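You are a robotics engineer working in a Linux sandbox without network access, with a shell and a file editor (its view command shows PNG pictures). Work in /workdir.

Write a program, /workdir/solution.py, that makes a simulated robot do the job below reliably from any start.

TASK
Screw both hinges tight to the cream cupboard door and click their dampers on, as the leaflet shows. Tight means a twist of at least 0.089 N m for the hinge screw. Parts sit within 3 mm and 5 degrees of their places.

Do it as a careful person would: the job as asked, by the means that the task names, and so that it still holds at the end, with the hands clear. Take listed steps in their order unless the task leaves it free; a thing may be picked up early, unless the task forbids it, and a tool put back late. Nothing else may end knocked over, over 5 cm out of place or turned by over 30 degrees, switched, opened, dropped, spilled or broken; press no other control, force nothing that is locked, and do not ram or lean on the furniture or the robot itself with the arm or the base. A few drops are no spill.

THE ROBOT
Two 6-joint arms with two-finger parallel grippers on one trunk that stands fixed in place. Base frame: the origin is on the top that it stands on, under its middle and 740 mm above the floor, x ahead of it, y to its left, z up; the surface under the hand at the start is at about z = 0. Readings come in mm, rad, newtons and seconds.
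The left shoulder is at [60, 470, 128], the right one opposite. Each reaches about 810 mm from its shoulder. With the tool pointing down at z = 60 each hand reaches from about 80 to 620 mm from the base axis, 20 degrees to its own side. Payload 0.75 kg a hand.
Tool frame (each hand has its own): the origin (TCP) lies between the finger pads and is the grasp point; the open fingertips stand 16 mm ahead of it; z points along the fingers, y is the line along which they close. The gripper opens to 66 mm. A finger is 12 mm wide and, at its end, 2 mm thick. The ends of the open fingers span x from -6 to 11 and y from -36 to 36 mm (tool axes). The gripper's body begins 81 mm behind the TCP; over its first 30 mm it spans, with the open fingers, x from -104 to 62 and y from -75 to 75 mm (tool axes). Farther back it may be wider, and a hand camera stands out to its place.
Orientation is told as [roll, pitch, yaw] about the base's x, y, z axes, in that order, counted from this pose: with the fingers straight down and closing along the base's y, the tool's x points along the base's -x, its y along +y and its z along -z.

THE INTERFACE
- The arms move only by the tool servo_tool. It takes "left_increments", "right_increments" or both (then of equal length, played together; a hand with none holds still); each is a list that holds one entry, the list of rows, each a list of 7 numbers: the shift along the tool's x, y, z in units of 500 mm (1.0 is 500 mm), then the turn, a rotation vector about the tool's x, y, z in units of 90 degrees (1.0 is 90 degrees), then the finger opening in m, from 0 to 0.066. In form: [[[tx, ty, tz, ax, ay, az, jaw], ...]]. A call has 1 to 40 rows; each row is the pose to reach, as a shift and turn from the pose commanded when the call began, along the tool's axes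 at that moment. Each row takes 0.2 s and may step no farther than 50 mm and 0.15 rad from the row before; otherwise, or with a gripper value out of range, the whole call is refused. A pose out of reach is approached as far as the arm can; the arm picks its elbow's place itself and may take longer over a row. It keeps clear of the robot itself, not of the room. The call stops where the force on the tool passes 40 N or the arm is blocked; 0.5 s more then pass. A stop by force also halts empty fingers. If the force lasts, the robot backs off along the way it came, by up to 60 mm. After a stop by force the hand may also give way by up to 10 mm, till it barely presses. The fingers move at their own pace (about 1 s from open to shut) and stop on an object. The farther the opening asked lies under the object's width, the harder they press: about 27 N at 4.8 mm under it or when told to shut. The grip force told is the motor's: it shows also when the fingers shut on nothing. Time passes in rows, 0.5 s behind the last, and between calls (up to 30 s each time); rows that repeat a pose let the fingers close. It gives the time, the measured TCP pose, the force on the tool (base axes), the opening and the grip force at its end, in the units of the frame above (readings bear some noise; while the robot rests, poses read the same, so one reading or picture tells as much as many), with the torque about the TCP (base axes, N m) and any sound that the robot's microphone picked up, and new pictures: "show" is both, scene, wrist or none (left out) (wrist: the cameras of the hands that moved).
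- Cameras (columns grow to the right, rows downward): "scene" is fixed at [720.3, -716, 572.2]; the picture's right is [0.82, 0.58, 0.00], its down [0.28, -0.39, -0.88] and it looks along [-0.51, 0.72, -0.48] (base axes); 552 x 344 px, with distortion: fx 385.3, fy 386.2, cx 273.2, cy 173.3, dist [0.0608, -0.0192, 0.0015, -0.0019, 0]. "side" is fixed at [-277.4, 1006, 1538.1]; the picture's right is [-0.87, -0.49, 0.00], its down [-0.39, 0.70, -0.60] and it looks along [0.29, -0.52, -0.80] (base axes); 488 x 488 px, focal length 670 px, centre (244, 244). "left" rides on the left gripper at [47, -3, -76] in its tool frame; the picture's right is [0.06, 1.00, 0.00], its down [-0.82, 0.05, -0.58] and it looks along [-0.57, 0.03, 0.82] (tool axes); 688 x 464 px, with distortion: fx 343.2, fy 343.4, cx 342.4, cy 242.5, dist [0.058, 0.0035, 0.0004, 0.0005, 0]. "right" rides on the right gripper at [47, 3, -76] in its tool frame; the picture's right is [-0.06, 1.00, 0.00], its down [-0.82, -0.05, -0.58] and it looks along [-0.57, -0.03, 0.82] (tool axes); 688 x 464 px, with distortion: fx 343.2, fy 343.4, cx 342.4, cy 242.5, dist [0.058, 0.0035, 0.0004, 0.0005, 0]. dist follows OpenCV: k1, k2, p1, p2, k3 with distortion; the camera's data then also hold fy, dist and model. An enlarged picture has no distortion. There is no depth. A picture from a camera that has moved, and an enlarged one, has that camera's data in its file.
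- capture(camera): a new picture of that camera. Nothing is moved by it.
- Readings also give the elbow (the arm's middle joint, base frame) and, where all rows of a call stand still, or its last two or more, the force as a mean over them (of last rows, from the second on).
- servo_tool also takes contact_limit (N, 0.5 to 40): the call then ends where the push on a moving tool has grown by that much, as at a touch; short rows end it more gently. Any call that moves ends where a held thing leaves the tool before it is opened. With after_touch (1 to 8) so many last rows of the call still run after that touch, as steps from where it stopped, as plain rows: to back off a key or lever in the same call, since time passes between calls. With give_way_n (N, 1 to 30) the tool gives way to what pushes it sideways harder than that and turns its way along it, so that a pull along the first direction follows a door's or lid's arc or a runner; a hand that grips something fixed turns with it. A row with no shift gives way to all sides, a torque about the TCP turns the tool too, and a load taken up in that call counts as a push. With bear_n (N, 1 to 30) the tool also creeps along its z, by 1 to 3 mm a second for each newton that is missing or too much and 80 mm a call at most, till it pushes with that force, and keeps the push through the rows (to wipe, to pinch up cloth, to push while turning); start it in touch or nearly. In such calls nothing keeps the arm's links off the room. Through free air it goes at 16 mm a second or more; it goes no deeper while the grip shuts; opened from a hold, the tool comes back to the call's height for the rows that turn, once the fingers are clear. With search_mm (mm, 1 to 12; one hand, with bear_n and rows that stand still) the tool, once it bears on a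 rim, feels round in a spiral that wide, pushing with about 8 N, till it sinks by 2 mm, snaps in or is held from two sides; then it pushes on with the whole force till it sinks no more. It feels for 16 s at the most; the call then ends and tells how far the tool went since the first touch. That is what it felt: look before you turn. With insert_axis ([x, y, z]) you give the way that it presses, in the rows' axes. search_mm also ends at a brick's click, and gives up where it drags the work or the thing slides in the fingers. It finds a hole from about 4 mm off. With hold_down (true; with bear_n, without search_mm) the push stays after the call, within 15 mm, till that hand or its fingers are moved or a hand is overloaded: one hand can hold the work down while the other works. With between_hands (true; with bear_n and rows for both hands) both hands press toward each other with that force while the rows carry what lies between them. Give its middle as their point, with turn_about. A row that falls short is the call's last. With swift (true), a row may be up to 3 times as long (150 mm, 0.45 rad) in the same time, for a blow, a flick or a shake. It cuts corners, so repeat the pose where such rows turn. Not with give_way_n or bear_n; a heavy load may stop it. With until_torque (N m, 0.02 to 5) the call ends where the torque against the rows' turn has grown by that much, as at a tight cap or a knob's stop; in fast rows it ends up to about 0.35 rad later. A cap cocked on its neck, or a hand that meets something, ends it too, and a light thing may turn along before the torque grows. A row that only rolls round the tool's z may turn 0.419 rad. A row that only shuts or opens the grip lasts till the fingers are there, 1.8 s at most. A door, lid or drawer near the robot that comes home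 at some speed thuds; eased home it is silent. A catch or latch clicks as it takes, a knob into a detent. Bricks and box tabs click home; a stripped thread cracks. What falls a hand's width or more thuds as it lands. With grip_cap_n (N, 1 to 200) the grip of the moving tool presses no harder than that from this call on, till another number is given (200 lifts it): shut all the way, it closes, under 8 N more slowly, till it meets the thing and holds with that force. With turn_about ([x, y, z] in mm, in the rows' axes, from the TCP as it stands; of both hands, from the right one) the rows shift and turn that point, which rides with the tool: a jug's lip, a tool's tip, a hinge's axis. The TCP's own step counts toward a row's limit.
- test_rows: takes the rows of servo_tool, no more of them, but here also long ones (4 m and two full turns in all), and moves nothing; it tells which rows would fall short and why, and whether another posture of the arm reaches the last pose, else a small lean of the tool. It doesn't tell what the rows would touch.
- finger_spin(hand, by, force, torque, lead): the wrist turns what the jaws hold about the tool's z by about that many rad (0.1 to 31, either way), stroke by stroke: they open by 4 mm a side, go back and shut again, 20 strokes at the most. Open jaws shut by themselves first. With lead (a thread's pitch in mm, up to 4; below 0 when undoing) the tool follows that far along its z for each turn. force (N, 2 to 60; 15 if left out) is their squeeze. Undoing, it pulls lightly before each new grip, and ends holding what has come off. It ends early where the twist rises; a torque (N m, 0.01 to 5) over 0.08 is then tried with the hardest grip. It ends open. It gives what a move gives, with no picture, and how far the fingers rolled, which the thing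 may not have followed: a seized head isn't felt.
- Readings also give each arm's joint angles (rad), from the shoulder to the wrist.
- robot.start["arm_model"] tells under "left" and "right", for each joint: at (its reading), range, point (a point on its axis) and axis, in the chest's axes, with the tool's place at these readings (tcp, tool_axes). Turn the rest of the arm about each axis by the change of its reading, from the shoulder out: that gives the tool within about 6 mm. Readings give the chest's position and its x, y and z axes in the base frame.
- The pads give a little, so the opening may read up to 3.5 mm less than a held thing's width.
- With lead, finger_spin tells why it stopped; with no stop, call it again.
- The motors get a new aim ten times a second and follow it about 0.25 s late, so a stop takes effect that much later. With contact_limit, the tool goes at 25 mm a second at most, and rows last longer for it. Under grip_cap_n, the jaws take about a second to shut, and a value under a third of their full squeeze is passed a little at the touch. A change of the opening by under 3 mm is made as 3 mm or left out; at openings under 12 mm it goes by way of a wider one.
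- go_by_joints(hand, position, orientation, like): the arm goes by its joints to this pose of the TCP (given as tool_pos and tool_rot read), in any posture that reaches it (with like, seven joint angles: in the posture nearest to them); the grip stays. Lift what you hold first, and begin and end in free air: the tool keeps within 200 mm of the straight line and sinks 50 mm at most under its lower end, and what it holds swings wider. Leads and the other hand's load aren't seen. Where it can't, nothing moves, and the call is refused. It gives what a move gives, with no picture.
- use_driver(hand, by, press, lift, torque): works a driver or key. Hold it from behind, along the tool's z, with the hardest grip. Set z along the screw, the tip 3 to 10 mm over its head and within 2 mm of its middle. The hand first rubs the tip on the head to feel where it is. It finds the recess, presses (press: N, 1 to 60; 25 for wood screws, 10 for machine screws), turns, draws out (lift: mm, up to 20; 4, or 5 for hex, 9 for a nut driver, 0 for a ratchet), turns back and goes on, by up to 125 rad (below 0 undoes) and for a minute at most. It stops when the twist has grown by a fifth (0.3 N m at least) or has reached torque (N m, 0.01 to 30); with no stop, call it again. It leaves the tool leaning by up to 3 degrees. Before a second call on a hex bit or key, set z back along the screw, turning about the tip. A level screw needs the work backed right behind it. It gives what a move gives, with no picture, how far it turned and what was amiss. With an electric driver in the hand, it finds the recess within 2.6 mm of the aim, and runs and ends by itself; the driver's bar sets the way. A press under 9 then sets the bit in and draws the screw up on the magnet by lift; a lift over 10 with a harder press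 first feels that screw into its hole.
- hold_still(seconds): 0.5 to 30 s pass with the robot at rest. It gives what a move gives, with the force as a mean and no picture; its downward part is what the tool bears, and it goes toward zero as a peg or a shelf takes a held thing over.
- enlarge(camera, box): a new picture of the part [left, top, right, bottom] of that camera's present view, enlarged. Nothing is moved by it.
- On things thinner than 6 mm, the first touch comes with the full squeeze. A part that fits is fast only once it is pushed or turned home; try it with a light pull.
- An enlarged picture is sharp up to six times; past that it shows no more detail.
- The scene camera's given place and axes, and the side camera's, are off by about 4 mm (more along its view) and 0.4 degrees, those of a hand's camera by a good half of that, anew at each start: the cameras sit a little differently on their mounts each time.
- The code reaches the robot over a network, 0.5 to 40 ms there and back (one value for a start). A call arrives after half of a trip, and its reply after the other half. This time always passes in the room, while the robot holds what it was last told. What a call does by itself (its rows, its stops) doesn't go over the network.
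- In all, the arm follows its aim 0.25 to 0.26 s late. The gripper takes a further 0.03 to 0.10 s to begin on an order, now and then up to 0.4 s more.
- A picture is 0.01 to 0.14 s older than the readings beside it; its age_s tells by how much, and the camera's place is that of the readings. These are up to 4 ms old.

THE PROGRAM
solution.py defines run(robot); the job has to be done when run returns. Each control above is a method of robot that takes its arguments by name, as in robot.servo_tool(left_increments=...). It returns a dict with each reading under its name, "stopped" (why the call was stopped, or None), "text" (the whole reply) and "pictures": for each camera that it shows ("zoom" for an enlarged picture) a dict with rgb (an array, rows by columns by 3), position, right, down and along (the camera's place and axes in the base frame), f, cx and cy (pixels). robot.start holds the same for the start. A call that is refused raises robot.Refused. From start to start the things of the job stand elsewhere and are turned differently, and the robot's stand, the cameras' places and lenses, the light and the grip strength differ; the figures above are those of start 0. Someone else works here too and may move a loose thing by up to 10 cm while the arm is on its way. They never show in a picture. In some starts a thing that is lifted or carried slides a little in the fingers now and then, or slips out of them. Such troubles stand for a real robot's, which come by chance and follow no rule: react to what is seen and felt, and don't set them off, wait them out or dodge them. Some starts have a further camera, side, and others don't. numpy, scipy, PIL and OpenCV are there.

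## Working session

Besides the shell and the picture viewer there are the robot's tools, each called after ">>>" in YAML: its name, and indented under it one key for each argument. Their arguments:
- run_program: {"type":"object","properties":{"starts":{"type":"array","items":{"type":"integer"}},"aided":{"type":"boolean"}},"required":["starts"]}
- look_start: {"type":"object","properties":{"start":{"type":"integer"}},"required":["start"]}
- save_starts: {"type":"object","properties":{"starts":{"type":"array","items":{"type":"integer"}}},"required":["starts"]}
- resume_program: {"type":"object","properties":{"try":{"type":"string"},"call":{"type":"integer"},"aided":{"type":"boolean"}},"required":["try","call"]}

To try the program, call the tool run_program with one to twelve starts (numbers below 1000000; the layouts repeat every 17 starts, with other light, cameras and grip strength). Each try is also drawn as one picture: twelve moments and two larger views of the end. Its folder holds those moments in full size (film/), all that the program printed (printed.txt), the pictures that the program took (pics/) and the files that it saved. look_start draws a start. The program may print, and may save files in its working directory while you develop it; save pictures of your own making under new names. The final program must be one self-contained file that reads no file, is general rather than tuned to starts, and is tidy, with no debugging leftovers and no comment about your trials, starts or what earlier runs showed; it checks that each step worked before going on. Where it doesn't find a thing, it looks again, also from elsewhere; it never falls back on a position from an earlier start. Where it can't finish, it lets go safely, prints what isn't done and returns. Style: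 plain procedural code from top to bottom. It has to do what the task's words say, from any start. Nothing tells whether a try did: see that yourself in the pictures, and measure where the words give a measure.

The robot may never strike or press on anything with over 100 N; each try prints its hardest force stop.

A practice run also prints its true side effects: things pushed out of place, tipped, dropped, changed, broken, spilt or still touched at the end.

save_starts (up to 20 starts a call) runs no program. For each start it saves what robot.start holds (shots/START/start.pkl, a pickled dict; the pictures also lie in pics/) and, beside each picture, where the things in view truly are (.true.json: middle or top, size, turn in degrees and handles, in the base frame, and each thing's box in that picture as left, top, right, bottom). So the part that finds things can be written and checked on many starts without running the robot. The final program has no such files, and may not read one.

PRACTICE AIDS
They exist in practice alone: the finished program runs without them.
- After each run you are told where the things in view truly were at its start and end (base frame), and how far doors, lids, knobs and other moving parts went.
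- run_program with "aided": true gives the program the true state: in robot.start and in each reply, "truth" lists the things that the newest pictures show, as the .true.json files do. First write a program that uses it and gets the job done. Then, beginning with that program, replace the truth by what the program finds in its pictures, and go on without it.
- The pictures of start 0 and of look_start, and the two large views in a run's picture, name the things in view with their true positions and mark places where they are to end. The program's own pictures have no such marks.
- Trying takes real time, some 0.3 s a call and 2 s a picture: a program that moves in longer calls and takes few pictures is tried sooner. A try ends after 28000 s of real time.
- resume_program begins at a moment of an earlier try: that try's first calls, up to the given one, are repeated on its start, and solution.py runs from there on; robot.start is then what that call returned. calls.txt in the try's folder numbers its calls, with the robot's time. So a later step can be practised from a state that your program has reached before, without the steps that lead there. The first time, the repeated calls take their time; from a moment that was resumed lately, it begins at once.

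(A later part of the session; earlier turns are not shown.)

View /workdir/v/a.png

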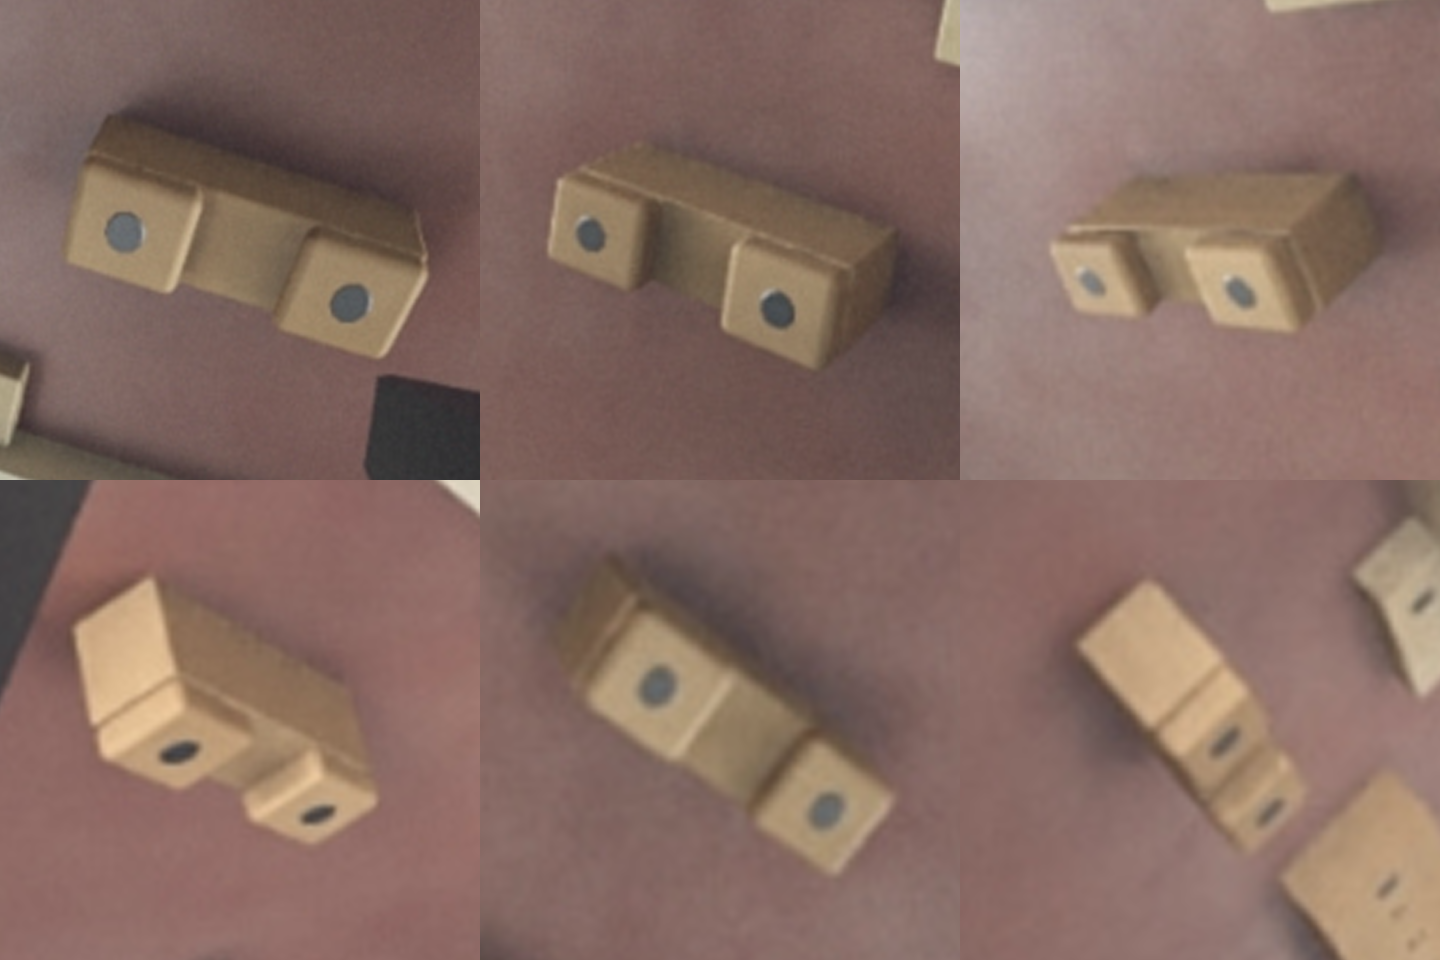

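```bash
cd /workdir; cat src/[a-z]_*.py | cmp - solution.py && cmp solution.py final_v2.py && echo same; wc -l src/*.py; ls; ls tries 2>/dev/null | tail -30
```

```text
same
   180 src/a_geometry.py
   184 src/b_motion.py
   258 src/c_door.py
   299 src/d_parts.py
   207 src/e_room.py
   236 src/f_survey.py
   160 src/g_find.py
   459 src/h_handle.py
   226 src/i_driver.py
    68 src/z_run.py
  2277 total
H.pkl
H2.pkl
an.py
an2.py
an3.py
bitR.pkl
biterr.py
bitpics.pkl
build.sh
cards.py
dev.py
e1.py
e2.py
e3.py
e4.py
e5.py
ed.py
final_v1.py
final_v2.py
fits.pkl
gb.pkl
head.py
lib.py
lib0.py
lib1.py
lint.py
lst.py
m.py
m_full.py
mont.py
pc.py
pics
plot.py
probe2.pkl
probe3.pkl
runs
screwpics.pkl
shots
show.py
solution.py
src
src_058
src_063
src_old1
src_old2
src_old3
src_old4
src_old5
src_old6
src_old7
src_old8
standrows.pkl
start0
t.py
t1.py
t10.py
t2.py
t3.py
t4.py
t5.py
t6.py
t7.py
t8.py
t9.py
tr.sh
v
vis1.py
viz.py
```

```bash
cd /workdir; ls runs | tail -30; cat src/a_geometry.py src/b_motion.py
```

```text
063_start330
063_start331
063_start332
063_start333
063_start334
063_start335
064_start336
064_start337
064_start340
064_start342
064_start343
064_start344
064_start345
064_start346
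064_start347
064_start349
064_start353
064_start354
065_start400
065_start401
065_start402
065_start403
065_start404
065_start405
065_start406
065_start407
065_start408
065_start409
065_start410
065_start411
"""Fits two cup hinges to the cupboard door, screws them tight and clicks their dampers on.

Lengths are in mm and angles in rad. Poses are 4 x 4 matrices in the work frame: its origin
lies on the table under the middle of the door, x points away from the robot and z up.
"""
import itertools

import cv2
import numpy as np
from scipy import ndimage
from scipy.optimize import least_squares
from scipy.spatial.distance import cdist
from scipy.spatial.transform import Rotation

# ---------------------------------------------------------------- geometry

UP = np.array([0.0, 0.0, 1.0])
DOWN = np.diag([-1.0, 1.0, -1.0])
inverse = np.linalg.inv
norm = np.linalg.norm


def turn(vector):
    return cv2.Rodrigues(np.array(vector, float))[0]


def turn_vector(rotation):
    return Rotation.from_matrix(rotation).as_rotvec()


def about_y(angle):
    c, s = np.cos(angle), np.sin(angle)
    return np.array([[c, 0, s], [0, 1, 0], [-s, 0, c]])


def about_z(angle):
    c, s = np.cos(angle), np.sin(angle)
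    return np.array([[c, -s, 0], [s, c, 0], [0, 0, 1]])


def pose(position=(0, 0, 0), rotation=np.eye(3)):
    matrix = np.eye(4)
    matrix[:3, :3] = rotation
    matrix[:3, 3] = position
    return matrix


def apply(frame, points):
    return np.asarray(points, float) @ frame[:3, :3].T + frame[:3, 3]


def shifted(frame, shift):
    return pose(frame[:3, 3] + shift, frame[:3, :3])


def nudged(frame, change):
    """The frame moved by a shift and turned by a rotation vector about its own origin."""
    return pose(frame[:3, 3] + change[:3], turn(change[3:]) @ frame[:3, :3])


def gap(goal, frame):
    """The change that nudges the frame onto the goal."""
    return np.r_[goal[:3, 3] - frame[:3, 3], turn_vector(goal[:3, :3] @ frame[:3, :3].T)]


def direction(vector):
    return vector / norm(vector)


def aligned(origin, axis, like):
    """The pose at an origin whose z runs along an axis, and whose y is nearest to that of another pose."""
    z = direction(axis)
    x = direction(np.cross(like[:3, 1], z))
    return pose(origin, np.column_stack([x, np.cross(z, x), z]))


def swivelled(frame, pivot, rotation):
    """The frame turned about one of its points and its own axes."""
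    return frame @ pose(pivot, rotation) @ pose(-np.array(pivot))


def wrap(angle):
    return (angle + np.pi) % (2 * np.pi) - np.pi


def heading(vector):
    return np.arctan2(vector[1], vector[0])


def level(angle):
    return np.array([np.cos(angle), np.sin(angle), 0.0])


def attitude(yaw, pitch=0.0, roll=0.0):
    """A tool rotation. At a positive pitch the fingers point back, toward the hand camera's side."""
    return about_z(yaw) @ about_y(pitch) @ turn([roll, 0, 0]) @ DOWN


def grid(xs, ys, zs):
    return np.stack(np.meshgrid(xs, ys, zs, indexing='ij'), -1).reshape(-1, 3).astype(float)


# ---------------------------------------------------------------- the arms' kinematics

SHOULDER = {'left': np.array([60.0, 470.0, 128.0]), 'right': np.array([60.0, -470.0, 128.0])}
UPPER_ARM = np.array([59.5, 0.0, 300.0])
FOREARM = 300.0
HAND = 199.8
LOWEST = np.array([-3.05, -1.81, 0.42, -3.05, -1.83, -3.05])
HIGHEST = np.array([3.05, 1.22, 3.1, 3.05, 2.19, 3.05])
MOUNT = {'left': pose([47, -2.8, -75.7], turn([-0.48984, -0.4622, 1.4595])),
         'right': pose([47, 2.8, -75.7], turn([-0.46875, -0.4986, 1.5743]))}


def chain(side, q):
    """Elbow, wrist, tool pose and joint axes in the base frame, as the motors read them."""
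    waist = about_z(q[0])
    forearm = waist @ about_y(q[1] + q[2])
    rolled = forearm @ about_z(q[3])
    hand = rolled @ about_y(q[4]) @ about_z(q[5])
    elbow = SHOULDER[side] + waist @ about_y(q[1]) @ UPPER_ARM
    wrist = elbow + FOREARM * forearm[:, 2]
    axes = np.array([UP, waist[:, 1], waist[:, 1], forearm[:, 2], rolled[:, 1], hand[:, 2]])
    return elbow, wrist, pose(wrist + HAND * hand[:, 2], hand), axes


def forward(side, q):
    return chain(side, q)[2]


def backward(side, tool, bent=1):
    """The elbow-up joint angles for a tool pose, with the wrist bent down (1) or up (-1).

    Beyond reach the arm comes out straight.
    """
    reach = tool[:3, 3] - HAND * tool[:3, 2] - SHOULDER[side]
    upper, span = norm(UPPER_ARM), norm(reach)
    kink = np.arctan2(UPPER_ARM[0], UPPER_ARM[2])
    bend = np.arccos(np.clip((span ** 2 - upper ** 2 - FOREARM ** 2) / (2 * upper * FOREARM), -1, 1))
    lift = np.arctan2(norm(reach[:2]), reach[2]) - np.arctan2(FOREARM * np.sin(bend), upper + FOREARM * np.cos(bend))
    rest = (about_z(heading(reach)) @ about_y(lift + bend)).T @ tool[:3, :3]
    return np.array([heading(reach), lift - kink, bend + kink, heading(bent * rest[:, 2]),
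                     bent * np.arccos(np.clip(rest[2, 2], -1, 1)), np.arctan2(bent * rest[2, 1], -bent * rest[2, 0])])


def loads(side, q):
    """The torque of the arm's own weight on each joint, roughly, in N m."""
    elbow, wrist, tool, axes = chain(side, q)
    masses = np.array([1.0, 0.9, 0.8])
    centres = np.array([(SHOULDER[side] + elbow) / 2, (elbow + wrist) / 2, apply(tool, [-10, 0, 80 - HAND])])
    pivots = np.array([SHOULDER[side], SHOULDER[side], elbow, wrist, wrist, wrist])
    carried = np.array([[1, 1, 1], [1, 1, 1], [0, 1, 1], [0, 0, 1], [0, 0, 1], [0, 0, 1]]) * masses
    levers = carried @ centres - carried.sum(1)[:, None] * pivots
    return 9.81e-3 * (axes[:, 1] * levers[:, 0] - axes[:, 0] * levers[:, 1])


def tool_at(arm, q):
    """Where the tool truly is when the motors read q."""
    return arm['base'] @ forward(arm['side'], q + arm['offset'])


def joints_for(arm, tool):
    """What the motors read when the tool truly is at this pose."""
    return backward(arm['side'], inverse(arm['base']) @ tool, arm['bent']) - arm['offset']


def within_range(q, margin=0.05):
    """Whether the joints keep off their stops, with the wrist neither straight nor over the shoulder."""
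    ahead = about_y(q[1])[0] @ UPPER_ARM + FOREARM * np.sin(q[1] + q[2])
    return np.all(q > LOWEST + margin) and np.all(q < HIGHEST - margin) and abs(q[4]) > 0.2 + margin and ahead > 60


def tool_now(arm):
    return tool_at(arm, arm['q'])


def camera_now(arm):
    return tool_now(arm) @ arm['mount']


# ---------------------------------------------------------------- moving an arm

SAG = np.array([0, -1.2, -9.5, 0, 0, 0]) * 1e-3
SAG_PER_LOAD = np.array([0, -2.6, 0, -17, -8, 0]) * 1e-3
FRICTION = np.array([4.5, 4.1, 7.0, 1.5, 1.0, 4.0]) * 1e-3
FRICTION_PER_LOAD = np.array([0, 1.13, 0, 0, 0, 0]) * 1e-3
COMPLIANCE = np.array([13.2, 3.0, 4.0, 13.6, 6.5, 80.0]) * 1e-3      # rad for each N m
STEP = np.array([1.6, 1.6, 2.5, 0.4, 0.4, 2.5]) * 1e-3      # the least that a joint can be moved by
DRIFT_LIMIT = np.array([8, 8, 6, 0.05, 0.05, 0.05])


def new_arms(reply):
    arms = {side: dict(side=side, base=np.eye(4), offset=np.zeros(6), mount=MOUNT[side], fit=np.zeros(18),
                       views=[], creams=[], drag=np.zeros((2, 6)), jaw=66.0, load=None, weight=0.0, heard='',
                       failures=[]) for side in SHOULDER}
    arms['left']['other'], arms['right']['other'] = arms['right'], arms['left']
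    take_readings(arms['left'], reply)
    for arm in arms.values():
        lose_aim(arm)
    return arms


def take_readings(mover, reply):
    """Notes what both arms read, as the one that rests sags a little too."""
    mover['heard'] += str(reply.get('heard', ''))
    for arm in (mover, mover['other']):
        side = arm['side']
        rotation = Rotation.from_euler('xyz', reply[side + '_tool_rot']).as_matrix() @ DOWN
        arm['bent'] = 1 if reply[side + '_joint angles'][5] >= 0 else -1
        arm['q'] = backward(side, pose(reply[side + '_tool_pos'], rotation), arm['bent'])
        arm['width'] = float(reply[side + '_grip_width'])
        arm['reply'] = reply


def lag(arm, q, way):
    """How far the aim has to lead each joint that moves this way (-1, 0 or 1) against sag and friction."""
    weight = loads(arm['side'], q)
    learned = (arm['drag'][0] * (1 - way) + arm['drag'][1] * (1 + way)) / 2
    return (SAG + SAG_PER_LOAD * weight + (FRICTION + FRICTION_PER_LOAD * abs(weight)) * way + learned
            + strain(arm, q, UP * arm['weight']))


def strain(arm, q, force, point=(0, 0, 0)):
    """How far the aim has to lead the joints for a point of the tool to push with this force."""
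    elbow, wrist, tool, axes = chain(arm['side'], q)
    levers = apply(tool, point) - np.array([SHOULDER[arm['side']]] * 2 + [elbow] + [wrist] * 3)
    return COMPLIANCE * (axes * np.cross(levers / 1000, force)).sum(1)


def synchronise(robot, arm):
    """Gives the motors a known aim again after a call that changed it. For free air only."""
    aim = arm['q'] + lag(arm, arm['q'], np.zeros(6))
    tool = forward(arm['side'], aim)
    angles = Rotation.from_matrix(tool[:3, :3] @ DOWN).as_euler('xyz')
    try:
        reply = robot.go_by_joints(hand=arm['side'], position=tool[:3, 3].tolist(), orientation=angles.tolist(),
                                   like=list(arm['reply'][arm['side'] + '_joint angles']))
    except robot.Refused:
        return
    take_readings(arm, reply)
    arm['aim'], arm['synced'] = aim, not reply['stopped']


def lose_aim(arm):
    arm['aim'], arm['synced'] = arm['q'] + lag(arm, arm['q'], np.zeros(6)), False


def play(robot, arm, aims):
    """Sends the motors through these aims, one a row. False if the arm was stopped on its way."""
    side, steps, last = arm['side'], [], arm['aim']
    for aim in aims:
        change = gap(forward(side, aim), forward(side, last))
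        count = int(max(norm(change[:3]) / 42, norm(change[3:]) / 0.13, abs(aim - last).max() / 0.13)) + 1
        steps += [last + (aim - last) * (i + 1) / count for i in range(count)]
        last = aim
    while steps:
        origin, rows = inverse(forward(side, arm['aim'])), []
        while steps and len(rows) < 40 and (not rows or norm(rows[-1][3:6]) < 1.6):
            arm['aim'] = steps.pop(0)
            row = origin @ forward(side, arm['aim'])
            rows.append(np.r_[row[:3, 3] / 500, turn_vector(row[:3, :3]) / (np.pi / 2), arm['jaw'] / 1000].tolist())
        try:
            reply = robot.servo_tool(**{side + '_increments': [rows]})
        except robot.Refused:
            lose_aim(arm)
            return False
        take_readings(arm, reply)
        if reply['stopped'] or any('out of reach' in key for key in reply):
            lose_aim(arm)
            if norm(arm['other']['aim'] - arm['other']['q'] - lag(arm['other'], arm['other']['q'], np.zeros(6))) > 0.04:
                lose_aim(arm['other'])
            return False
    return True


def leads(arm, start, path):
    """The aims that take the joints from start through a list of readings, ahead by their lag."""
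    aims, way, last = [], np.zeros(6), start
    for i, q in enumerate(path):
        ahead = path[min(i + 1, len(path) - 1)] - last
        moving = abs(ahead) > STEP
        way, last = np.where(moving, np.sign(ahead), way), np.where(moving, q, last)
        aims.append(q + lag(arm, q, way))
    return aims


def eased(count):
    """Fractions of a way that starts briskly and ends gently."""
    t = np.arange(1, count + 1) / count
    return 1 - (1 - t) ** 2 * (1 + t)


def swing(robot, arm, stops):
    """Turns the joints evenly through a list of readings, and learns their lag at its end anew."""
    path, last = [], arm['q']
    for q in stops:
        change = q - last
        length = norm(gap(forward(arm['side'], q), forward(arm['side'], last))[:3])
        path += [last + change * t for t in eased(int(max(abs(change).max() / 0.1, length / 32)) + 2)]
        last = q
    if not play(robot, arm, leads(arm, arm['q'], path)):
        return False
    miss = np.clip(last - arm['q'], -0.008, 0.008) * (abs(change) > 0.04)
    arm['drag'] += miss * np.array([np.where(change < 0, 0.4, 0.15), np.where(change > 0, 0.4, 0.15)])
    return True


def slide(robot, arm, goal, speed=12.0):
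    """Moves the tool along a straight line, by about speed mm a row."""
    here = tool_now(arm)
    change = gap(goal, here)
    count = int(max(norm(change[:3]), norm(change[3:]) * 200) / speed) + 2
    path = [joints_for(arm, nudged(here, change * t)) for t in eased(count)]
    return all(within_range(q, 0.0) for q in path) and play(robot, arm, leads(arm, arm['q'], path))


def rise(robot, arm, height, speed=12.0):
    return slide(robot, arm, shifted(tool_now(arm), UP * height), speed)


def stroke(arm, end, depth):
    """The aims that rise, swing a little aside and come straight down to a pose, and those that go on by a depth."""
    aside, height = np.cross(UP, level(arm['q'][0])), tool_now(arm)[2, 3] - end[2, 3]
    way = [(up, off) for up, off in ((3, 0), (10, 0), (16, 3)) if up > height]
    way += [(20, 7), (20, 3.5), (18, 0), (13.5, 0), (9, 0), (4.5, 0), (0, 0)]
    beyond = [(-down, 0) for down in np.linspace(0, depth, int(depth / 2.5) + 2)[1:]]
    path = [joints_for(arm, shifted(end, UP * up + aside * off)) for up, off in way + beyond]
    aims = leads(arm, arm['q'], path) if all(within_range(q, 0.0) for q in path) else []
    return aims[:len(way)], aims[len(way):]


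def hover(robot, arm, goal, point, tolerance, depth):
    """Comes down on the goal again and again till a point of the tool is right over its place.

    The joints stick and slip on short ways, but end alike after like strokes.
    Gives the aims that go on down by the depth, or None if the arm can't get there.
    """
    correction, hub = np.zeros(6), pose(point)
    for attempt, gain in enumerate((0.8, 0.6, 0.4, 0.3, 0.3, 0.3, 0.3, 0.3)):
        approach, plunge = stroke(arm, nudged(goal @ hub, correction) @ inverse(hub), depth)
        if not approach or not play(robot, arm, approach):
            return None
        miss = gap(goal @ hub, tool_now(arm) @ hub)
        if norm(miss[:2]) < tolerance * (1 + 0.15 * attempt) and abs(miss[2]) < tolerance + 1:
            break
        correction = np.clip(correction + miss * gain, -DRIFT_LIMIT, DRIFT_LIMIT)
    return plunge


def relax(robot, arm):
    """Stops pressing, and stays in place."""
    return play(robot, arm, [arm['q'] + lag(arm, arm['q'], np.zeros(6))] * 2)


def set_jaw(robot, arm, width):
    """Opens or shuts the fingers and waits till they rest."""
    arm['jaw'] = float(width)
    for _ in range(4):
        before = arm['width']
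        play(robot, arm, [arm['aim']] * 3)
        if abs(arm['width'] - width) < 1.0 or abs(arm['width'] - before) < 0.4:
            break
```

```bash
cd /workdir; cat src/f_survey.py src/g_find.py
```

```text
# ---------------------------------------------------------------- getting to know the arms and the bench

SPARSE = (slice(2, None, 5), slice(2, None, 5))
COLOUR_HEIGHTS = {'metal': 5.0, 'orange': 12.0, 'green': 170.0, 'yellow': 150.0}


def chroma(picture):
    """For each pixel how much redder than green and how much greener than blue it is."""
    red, green, blue = np.log(blurred(picture['rgb'], 0.9) + 6).transpose(2, 0, 1)
    return np.dstack([red - green, green - blue])


def in_view(robot, arm, tool, points):
    """Which points the camera sees past the open fingers with the tool at this pose."""
    camera = tool @ arm['mount']
    pixels = project(robot.start['pictures'][arm['side']], points, camera)
    return ((points - camera[:3, 3]) @ camera[:3, 2] > 40) & (sample(arm['open view'], pixels) > 0.5)


def view_door(robot, arm):
    """Adds the present view of the door to the arm's calibration."""
    picture = look(robot, arm)
    found = locate_camera(picture, len(arm['views']) < 4)
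    if found is not None:
        arm['views'].append((arm['q'], *found))
        calibrate(arm)
        face = project(picture, grid(np.linspace(-70, 100, 12), np.linspace(-150, 150, 12), [DOOR_TOP]), found[0])
        arm['creams'] += list(sample(chroma(picture), face[sample(picture['free'], face) > 0.5]))


def calibrate_arm(robot, job, arm, count, distances, steepest):
    """Looks at the door from postures that differ as much as they can."""
    random, rim, tools = job['random'], door_edges()[0], []
    for _ in range(2500):
        target = np.array([random.uniform(-130, 0), random.uniform(-130, 130), DOOR_TOP])
        rotation = leaned(*random.uniform(-np.pi, np.pi, 2), random.uniform(0, steepest))
        tools.append(aimed(arm, target, rotation, random.uniform(*distances), random.uniform(0.1, 0.7)))
    tools = (tool for tool in tools if tool[2, 3] > 70 and in_view(robot, arm, tool, BORES).any()
             and in_view(robot, arm, tool, rim).mean() > 0.45)
    choices, visited = list(itertools.islice(viewpoints(job, arm, tools), 120)), [view[0] for view in arm['views']]
    wanted = len(arm['views']) + count
    for _ in range(2 * count):
        if not choices or len(arm['views']) >= wanted:
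            break
        novelty = [min([norm((q - old) * [3, 2, 1.5, 1.5, 1.5, 0.5]) for old in visited] + [9]) - 0.1 * effort(arm, q)
                   for q in choices]
        visited.append(choices.pop(np.argmax(novelty)))
        if travel(robot, job, arm, visited[-1]):
            view_door(robot, arm)


def lookout(arm, inward):
    """The joints with the hand high over the bench, and the arm turned toward the middle by an angle."""
    shoulder = SHOULDER[arm['side']]
    waist = -np.sign(shoulder[1]) * inward
    place = shoulder * [1, 1, 0] + level(waist) * 410 + UP * 330
    return backward(arm['side'], pose(place, attitude(0.8 * waist, -0.05)))


def meet_door(robot, job):
    """Finds the door, which sets the work frame, and gets a first calibration of both arms from high up."""
    arms = list(job['arms'].values())
    for arm in arms:
        arm['open view'] = dress(robot.start['pictures'][arm['side']], arm)['free']
        swing(robot, arm, [lifted(arm, arm['q'], max(330 - tool_now(arm)[2, 3], 15))])
        synchronise(robot, arm)
        swing(robot, arm, [PARKED[1]])
    for arm in arms:
        for waist in (1.0, 0.7, 1.3):
            swing(robot, arm, [lookout(arm, waist)])
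            door = find_door(look(robot, arm))
            if door is not None:
                break
        swing(robot, arm, [PARKED[1]])
        if door is None:
            return False
        arm['first base'] = inverse(door)
    for arm in arms:
        arm['base'] = arm['first base']
    for arm in arms:
        calibrate_arm(robot, job, arm, 6, (380, 520), 0.7)
        park(robot, job, arm)
    return all(len(arm['views']) >= 3 for arm in arms)


def colour_masks(arm, picture):
    """The pixels that show bare table or door, and those of each colour of the things."""
    red, yellow = (chroma(picture) - np.median(arm['creams'], axis=0)).transpose(2, 0, 1)
    pixels = grid(*map(np.arange, red.shape), [0])[:, 1::-1]
    on_door = np.all(abs(on_plane(picture, pixels, DOOR_TOP)[:, :2]) < DOOR_HALF, axis=1).reshape(red.shape)
    bright = blurred(picture['rgb'][..., 1], 0.9) > 0.82 * cv2.medianBlur(picture['rgb'][..., 1].copy(), 31)
    cream = (np.hypot(red, 0.7 * yellow) < 0.06) & bright
    yellow = yellow - np.median(np.r_[yellow[(red > 0.14) & (red < 0.42)], 0])        # now counted from the table's
    grey = red < np.maximum(cv2.medianBlur(np.clip(500 * red, 0, 255).astype(np.uint8), 31) / 500 - 0.05, 0.06)
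    return {'bare': np.where(on_door, cream, ~grey & (red < 0.45) & (yellow < 0.03 + 0.1 * red)),
            'metal': grey & (red < 0.2) & (yellow < np.where(bright & on_door, 0.01, 0.04)),
            'orange': (red > 0.22) & (yellow > 0.17) & (yellow < 1.5 * red + 0.05),
            'green': (red < -0.15) & (yellow > 0.4 * red + 0.11), 'yellow': (red > 0) & (yellow > 0.3 + 0.7 * red)}


def note_picture(job, arm, picture):
    """Clears the cells of the map that the picture shows bare, and counts the colours over the others."""
    masks, eye = colour_masks(arm, picture), picture['pose'][:3, 3]

    def distances(mask, height):
        """For each cell how far it lies from the mask's edge, inside of it, as a share of the likely error."""
        points = CELLS + np.maximum(FLOOR, height)[..., None] * UP
        pixels, depth = project(picture, points), (points - eye) @ picture['pose'][:3, 2]
        inside = sample(cv2.distanceTransform(mask.astype(np.uint8), cv2.DIST_L2, 3), pixels)
        steep = norm((CELLS - eye)[..., :2], axis=-1) < 1.3 * eye[2]
        seen = steep & (depth > 40) & (sample(picture['free'], pixels) > 0.9)
        return inside * depth / picture['f'] / (2 + 0.005 * abs(depth)), seen

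    inside, seen = distances(masks['bare'] & (picture['free'] > 0.5), 2.0)
    job['occupied'] &= ~(seen & (inside > 1))
    job['sightings'] += seen
    for colour, height in COLOUR_HEIGHTS.items():
        outside, seen = distances(~masks[colour], height)
        job['votes'][colour] += seen * np.where(outside < 1, 1, -1)
    update_heights(job)


def survey(robot, job, arm, wanted):
    """Takes pictures till the wanted cells of the map are known to be bare or have been seen three times."""
    if not wanted.any():
        return
    ready_to_look(arm)
    random, points = job['random'], CELLS[SPARSE]
    tools = (aimed(arm, target, leaned(*random.uniform(-np.pi, np.pi, 2), random.uniform(0, 0.6)),
                   random.uniform(290, 480), random.uniform(0.1, 0.6)) for target in random.choice(CELLS[wanted], 1500))
    choices = list(itertools.islice(viewpoints(job, arm, tools), 200))
    covers = [in_view(robot, arm, tool, points) & (norm((points - tool[:3, 3])[..., :2], axis=-1) < tool[2, 3] + 30)
              for tool in (tool_at(arm, q) for q in choices)]
    for _ in range(14):
        need = (wanted * job['occupied'] * np.maximum(1 - job['sightings'] / 3, 0) ** 1.5)[SPARSE]
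        gains = [need[cells].sum() / (1 + 0.06 * effort(arm, q)) for q, cells in zip(choices, covers)]
        if max(gains, default=0) < 0.005 * wanted[SPARSE].sum() + 1:
            break
        covers.pop(np.argmax(gains))
        if travel(robot, job, arm, choices.pop(np.argmax(gains))):
            note_picture(job, arm, look(robot, arm))


def survey_again(robot, job, wanted):
    """Forgets what lay on these cells, and has each arm look at those on its side."""
    wanted = wanted & job['bench']
    job['occupied'] |= wanted
    job['tried'] &= ~wanted
    for counts in [job['sightings'], *job['votes'].values()]:
        counts[wanted] = 0
    update_heights(job)
    for arm in job['arms'].values():
        other = arm['other']
        nearer = norm(CELLS - shoulder_of(arm), axis=-1) < norm(CELLS - shoulder_of(other), axis=-1) + 80
        if (nearer & wanted & job['occupied'] & (job['sightings'] < 2)).sum() > 200 and park(robot, job, other):
            survey(robot, job, arm, wanted & nearer)


def strongest(weights, size):
    """Where a patch of this size holds the most weight."""
    score = cv2.blur(weights.astype(np.float32), (int(size / CELL) | 1,) * 2)
    return CELLS[np.unravel_index(score.argmax(), score.shape)]


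def map_tall_things(job):
    """Takes wide things for tall ones, save for the arms' own feet, and guesses where the electric driver stands."""
    occupied = job['occupied'] & (FLOOR == 0)
    wide = occupied & (widened(widened(~occupied, 36) == 0, 48) > 0)
    job['tall'] = TALL * wide
    for arm in job['arms'].values():
        job['tall'][disc(shoulder_of(arm), 190)] = 0
        job['tall'][disc(shoulder_of(arm), 70)] = 200
        job['tall'][disc(arm['base'][:3, 3], 60)] = 80
        job['tall'][disc(arm['base'][:3, 3], 38)] = 1000
        job['bench'] &= ~disc(shoulder_of(arm), 120)
    green = strongest(job['votes']['green'] * occupied, 30)
    yellow = strongest(job['votes']['yellow'] * occupied * disc(green, 130), 18)
    job['driver'] = pose(green + UP * STANDING, about_z(heading(yellow - green) + np.pi / 2))
    door_rims = (widened(FLOOR, 10) > 0) & (widened(FLOOR == 0, 10) > 0) | disc(BORES[0], 31) | disc(BORES[1], 31)
    job['occupied'] &= ~door_rims
    job['bench'] &= (job['tall'] == 0) & ~wide & ~door_rims
    update_heights(job)


def map_tool_block(job, driver_height):
    """Enters the tool block in the map, with the electric driver and the hand driver that stands to its right."""
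    block = footprint(apply(job['driver'], grid([-35, 35], [-138, 52], [0])), 6)
    job['tall'] = np.where(block, BLOCK_TOP + 2, job['tall'] * (widened(block, 45) == 0))
    job['tall'][disc(apply(job['driver'], [0, -85, 0]), 24)] = 200
    job['tall'][disc(job['driver'][:3, 3], 34)] = driver_height
    job['bench'] &= ~block
    update_heights(job)


def locate_driver(robot, job):
    """Looks for the electric driver round where it is thought to stand. False if it doesn't show."""
    arm, target = job['arms']['right'], job['driver'][:3, 3] + UP * 30
    ready_to_look(arm)
    frames = [job['driver'] @ pose(rotation=about_z(step * 0.15)) for step in range(-4, 5)]
    for q, _ in watch_posts(dict(job, tall=FLOOR), arm, target, (260, 340), (0.3, 0.8))[:4]:
        if travel(robot, job, arm, q):
            picture = green_only(look(robot, arm))
            frame = match(picture, handle_model, frames, 110, 2.0, [8, 8, 0.3, 0, 0, 0.15], lying=True)
            if frame is not None:
                job['driver'] = frame
                map_tool_block(job, 230)
                return True
    return False


def new_job(robot):
    job = dict(arms=new_arms(robot.start), random=np.random.default_rng(1), home=None,
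               tall=np.full(FLOOR.shape, TALL), occupied=np.ones(FLOOR.shape, bool), sightings=np.zeros(FLOOR.shape),
               tried=np.zeros(FLOOR.shape, bool), votes={colour: np.zeros(FLOOR.shape) for colour in COLOUR_HEIGHTS})
    update_heights(job)
    return job


def get_ready(robot, job):
    """Calibrates the arms and maps the bench."""
    if not meet_door(robot, job):
        return False
    left, right = job['arms'].values()
    ahead, aside, _ = np.moveaxis(apply(inverse(left['base']), CELLS), -1, 0)
    job['bench'] = ((ahead > 30) & (ahead < 720) & (abs(aside) < 620)
                    & (disc(shoulder_of(left), 680) | disc(shoulder_of(right), 680) | (FLOOR > 0)))
    survey_again(robot, job, job['bench'])
    map_tall_things(job)
    park(robot, job, left)
    locate_driver(robot, job)
    for arm in (right, left):
        park(robot, job, arm['other'])
        calibrate_arm(robot, job, arm, 9, (170, 300), 0.85)
    return True


# ---------------------------------------------------------------- the kinds of parts, and finding them

LYING_SCREW = about_y(np.radians(-81))


def screw_grip(pitch):
    """The tool's pose on the head of a lying screw, with the fingertips just on the table."""
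    return pose([0, 0, 1.4], LYING_SCREW.T @ attitude(np.pi, pitch)) @ pose([-1, 0, -11.8 - 2.6 * pitch])


def side_grips(point, pitches):
    return [pose(point, attitude(yaw, pitch)) for pitch in pitches for yaw in (np.pi, 0)]


def probes(*radii):
    """The offsets at which a place is tried, the likeliest first."""
    return np.vstack([np.zeros((1, 3))] + [ring([0, 0, 0], radius, 6)[0][[0, 3, 1, 4, 2, 5]] for radius in radii])


def slips(pivot, pitches, skews=(0,)):
    """The ways in which a part may have turned in the fingers, about its own axes."""
    return [swivelled(pose(), pivot, turn([skew, pitch, 0])) for pitch in pitches for skew in skews]


def kind_of_part(**traits):
    return dict({'odd_rests': []}, **traits, hull=np.vstack([shell(*box) for box in traits['boxes']]))


# For each kind: its shape and how it rests; the grain of its fit; its grips, the best first; its width in the fingers
# and their opening; how it may shift in them; how far over its place it is lined up, and how exactly.
HINGE = kind_of_part(
    name='hinge', model=hinge_model, colour='metal', size=108, patch=60, grain=2.0,
    boxes=[(-18, 19, -32, 32, -2, 0), (-16, 16, -16, 16, -14, -2), (-88, -9, -8, 8, 2, HINGE_ARM_TOP)],
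    rests=[pose([0, 0, 17], about_y(-0.21)), pose([0, 0, 14])], wobble=[2, 0.05, 0.08],
    grips=side_grips([-35, 0, 17], (0, 0.3, -0.3, 0.55, -0.55)), width=16.2, opening=38, touch=0,
    slips=slips([-35, 0, 7], (0, -0.12, 0.12, -0.25, 0.25)), slack=[3, 0.6, 3, 0.015, 0.1, 0.015],
    nose=[0, 0, -14], turns=[0], lead_in=14, accuracy=0.6)
SCREW = kind_of_part(
    name='screw', model=screw_model, colour='metal', size=20, patch=15, grain=0.6,
    boxes=[(-4, 4, -4, 4, -SCREW_LENGTH, HEAD_HEIGHT)],
    rests=[pose([0, 0, 4.4], LYING_SCREW)], odd_rests=[pose([0, 0, 13], about_y(-0.68))], wobble=[0.4, 0.08, 0.08],
    grips=[screw_grip(pitch) for pitch in (0.66, 0.61, 0.56, 0.3, 0)], width=7.9, opening=20, touch=2.2,
    slips=slips([0, 0, 2], [0], (0, -0.08, 0.08, -0.16, 0.16, -0.24, 0.24)), slack=[0.7, 0.7, 0.5, 0.1, 0.02, 0.1],
    nose=[0, 0, -SCREW_LENGTH], turns=np.arange(36) * np.pi / 18, lead_in=9.5, accuracy=0.3)
DAMPER = kind_of_part(
    name='damper', model=damper_model, colour='orange', size=56, patch=27, grain=1.2,
    boxes=[(-21, 34, -11, 11, 0, DAMPER_TOP)], rests=[pose()], wobble=[0.8, 0.02, 0.02],
    grips=side_grips([0, 0, 21], (0, 0.25, -0.25, 0.5, -0.5)), width=22.3, opening=42, touch=0,
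    slips=slips([0, 0, 11], (0, -0.12, 0.12, -0.25, 0.25)), slack=[3, 0.6, 2, 0.015, 0.08, 0.015],
    nose=[0, 0, 0], turns=[0], lead_in=10, accuracy=0.5)


def resting(place, yaw, rest):
    return pose(place * [1, 1, 0] + UP * FLOOR[cell_of(place)], about_z(yaw)) @ rest


def middle_of(kind, frame):
    return apply(frame, (kind['hull'].min(0) + kind['hull'].max(0)) / 2)


def yaw_step(kind):
    """How finely the ways are tried in which a lying part may be turned."""
    return 6 * kind['grain'] / kind['size']


def whereabouts(job, kind):
    """The cells on which a loose part of this kind may lie. Metal that sticks out of a damper is its plunger."""
    return job['bench'] & ((widened(job['votes']['orange'] * job['occupied'] > 0, 14) == 0) | (kind is not SCREW))


def hint(job, kind):
    """The likeliest place on the map for a loose part of this kind that has not been tried, or None."""
    seen = np.clip(job['votes'][kind['colour']] / 2, 0, 1) * job['occupied'] * whereabouts(job, kind)
    size = int(kind['patch'] / CELL) | 1
    alone = 1 - cv2.blur(job['occupied'].astype(np.float32), (3 * size, 3 * size))
    score = cv2.blur(seen.astype(np.float32), (size, size)) * alone * ~job['tried']
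    return CELLS[np.unravel_index(score.argmax(), score.shape)] if score.max() > 0.08 else None


def thread_contrast(picture, frame):
    """How clearly the stripes of a thread show along the shank of a screw at this pose."""
    toward, along = direction(apply(inverse(frame), picture['pose'][:3, 3]) * [1, 1, 0]), np.arange(-13.5, -2.5, 0.05)
    lines = [np.outer(along, UP) + 2.3 * about_z(angle) @ toward for angle in np.linspace(-0.7, 0.7, 9)]
    shade = np.log(sample(picture['rgb'][..., 1].astype(np.float32), project(picture, apply(frame, lines))) + 12)
    ripple = np.clip(shade - ndimage.gaussian_filter1d(shade, 10), -0.1, 0.1) * np.hanning(len(along))
    waves = np.exp(2j * np.pi * along[:, None] / (THREAD_PITCH * np.array([0.95, 1, 1.05])))
    return 4 * np.median(abs(ripple @ waves), 0).max() / len(along)


def find_lying(picture, kind, frames, radius, step):
    """The pose of a part that lies near one of the frames, or None. A screw is also told by its thread."""
    spread = [5, 5, *kind['wobble'], 0.15]
    if kind is not SCREW or picture is None:
        return match(picture, kind['model'], frames, radius, step, spread, lying=True)
    for view in (picture, roughened(picture, frames[0][:3, 3])):
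        quality, frame = best_fit(view, screw_model, frames, radius, step, spread, np.eye(3), True)
        if quality > (0.34 if thread_contrast(picture, frame) > 0.026 else 0.51):
            return frame
    return None


def recognise(job, picture, kind, place, radius):
    """The pose of a part that the picture shows within a radius of a place, lying as usual or oddly, or None."""
    yaws = np.arange(0, 2 * np.pi, yaw_step(kind))
    for rests in filter(None, (kind['rests'], kind['odd_rests'])):
        frames = [resting(place, yaw, rest) for yaw in yaws for rest in rests]
        frame = find_lying(picture, kind, frames, radius, kind['grain'])
        if frame is not None and whereabouts(job, kind)[cell_of(apply(frame, kind['hull']))].any():
            return frame
    return None


def inspect(robot, job, kind, place, radius):
    """Looks from above for a part that lies within a radius of a place. Gives its pose, or None."""
    target = resting(place, 0, pose([0, 0, 8]))[:3, 3]
    near = 140 + kind['size'] + radius / 2
    for arm in sorted(job['arms'].values(), key=lambda arm: norm(shoulder_of(arm) - target)):
        ready_to_look(arm)
        park(robot, job, arm['other'])
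        posts = (watch_posts(job, arm, target, (near, near + 30), (0, 0.3))
                 or watch_posts(job, arm, target, (near, near + 90), (0, 0.7)))
        if posts and travel(robot, job, arm, min((q for q, _ in posts), key=lambda q: effort(arm, q))):
            return recognise(job, zoom(robot, arm, target, radius + 0.7 * kind['size']), kind, place, radius)
    return None


def find_part(robot, job, kind):
    """The pose of a loose part of this kind. The bench is surveyed anew when the map's hints run out."""
    for attempt in range(3):
        if attempt:
            survey_again(robot, job, job['bench'])
        for _ in range(8):
            place = hint(job, kind)
            if place is None:
                break
            job['tried'] |= disc(place, kind['patch'])
            frame = inspect(robot, job, kind, place, 8 + 0.4 * kind['size'])
            if frame is not None:
                return frame
    return None


def mark(job, kind, frame, there):
    """Enters a loose part in the map, or wipes its colour from it."""
    cells = footprint(apply(frame, kind['hull']), 5 if there else 12)
    job['votes'][kind['colour']][cells] = 3 * there
    job['occupied'] |= cells & there
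    update_heights(job)


def mark_fitted(job, kind, frame):
    for box in kind['boxes']:
        corners = apply(frame, shell(*box))
        job['tall'] = np.maximum(job['tall'], footprint(corners, 3) * corners[:, 2].max())
    cells = footprint(apply(frame, kind['hull']), 6)
    job['occupied'] &= ~cells
    job['bench'] &= ~cells
    update_heights(job)
```

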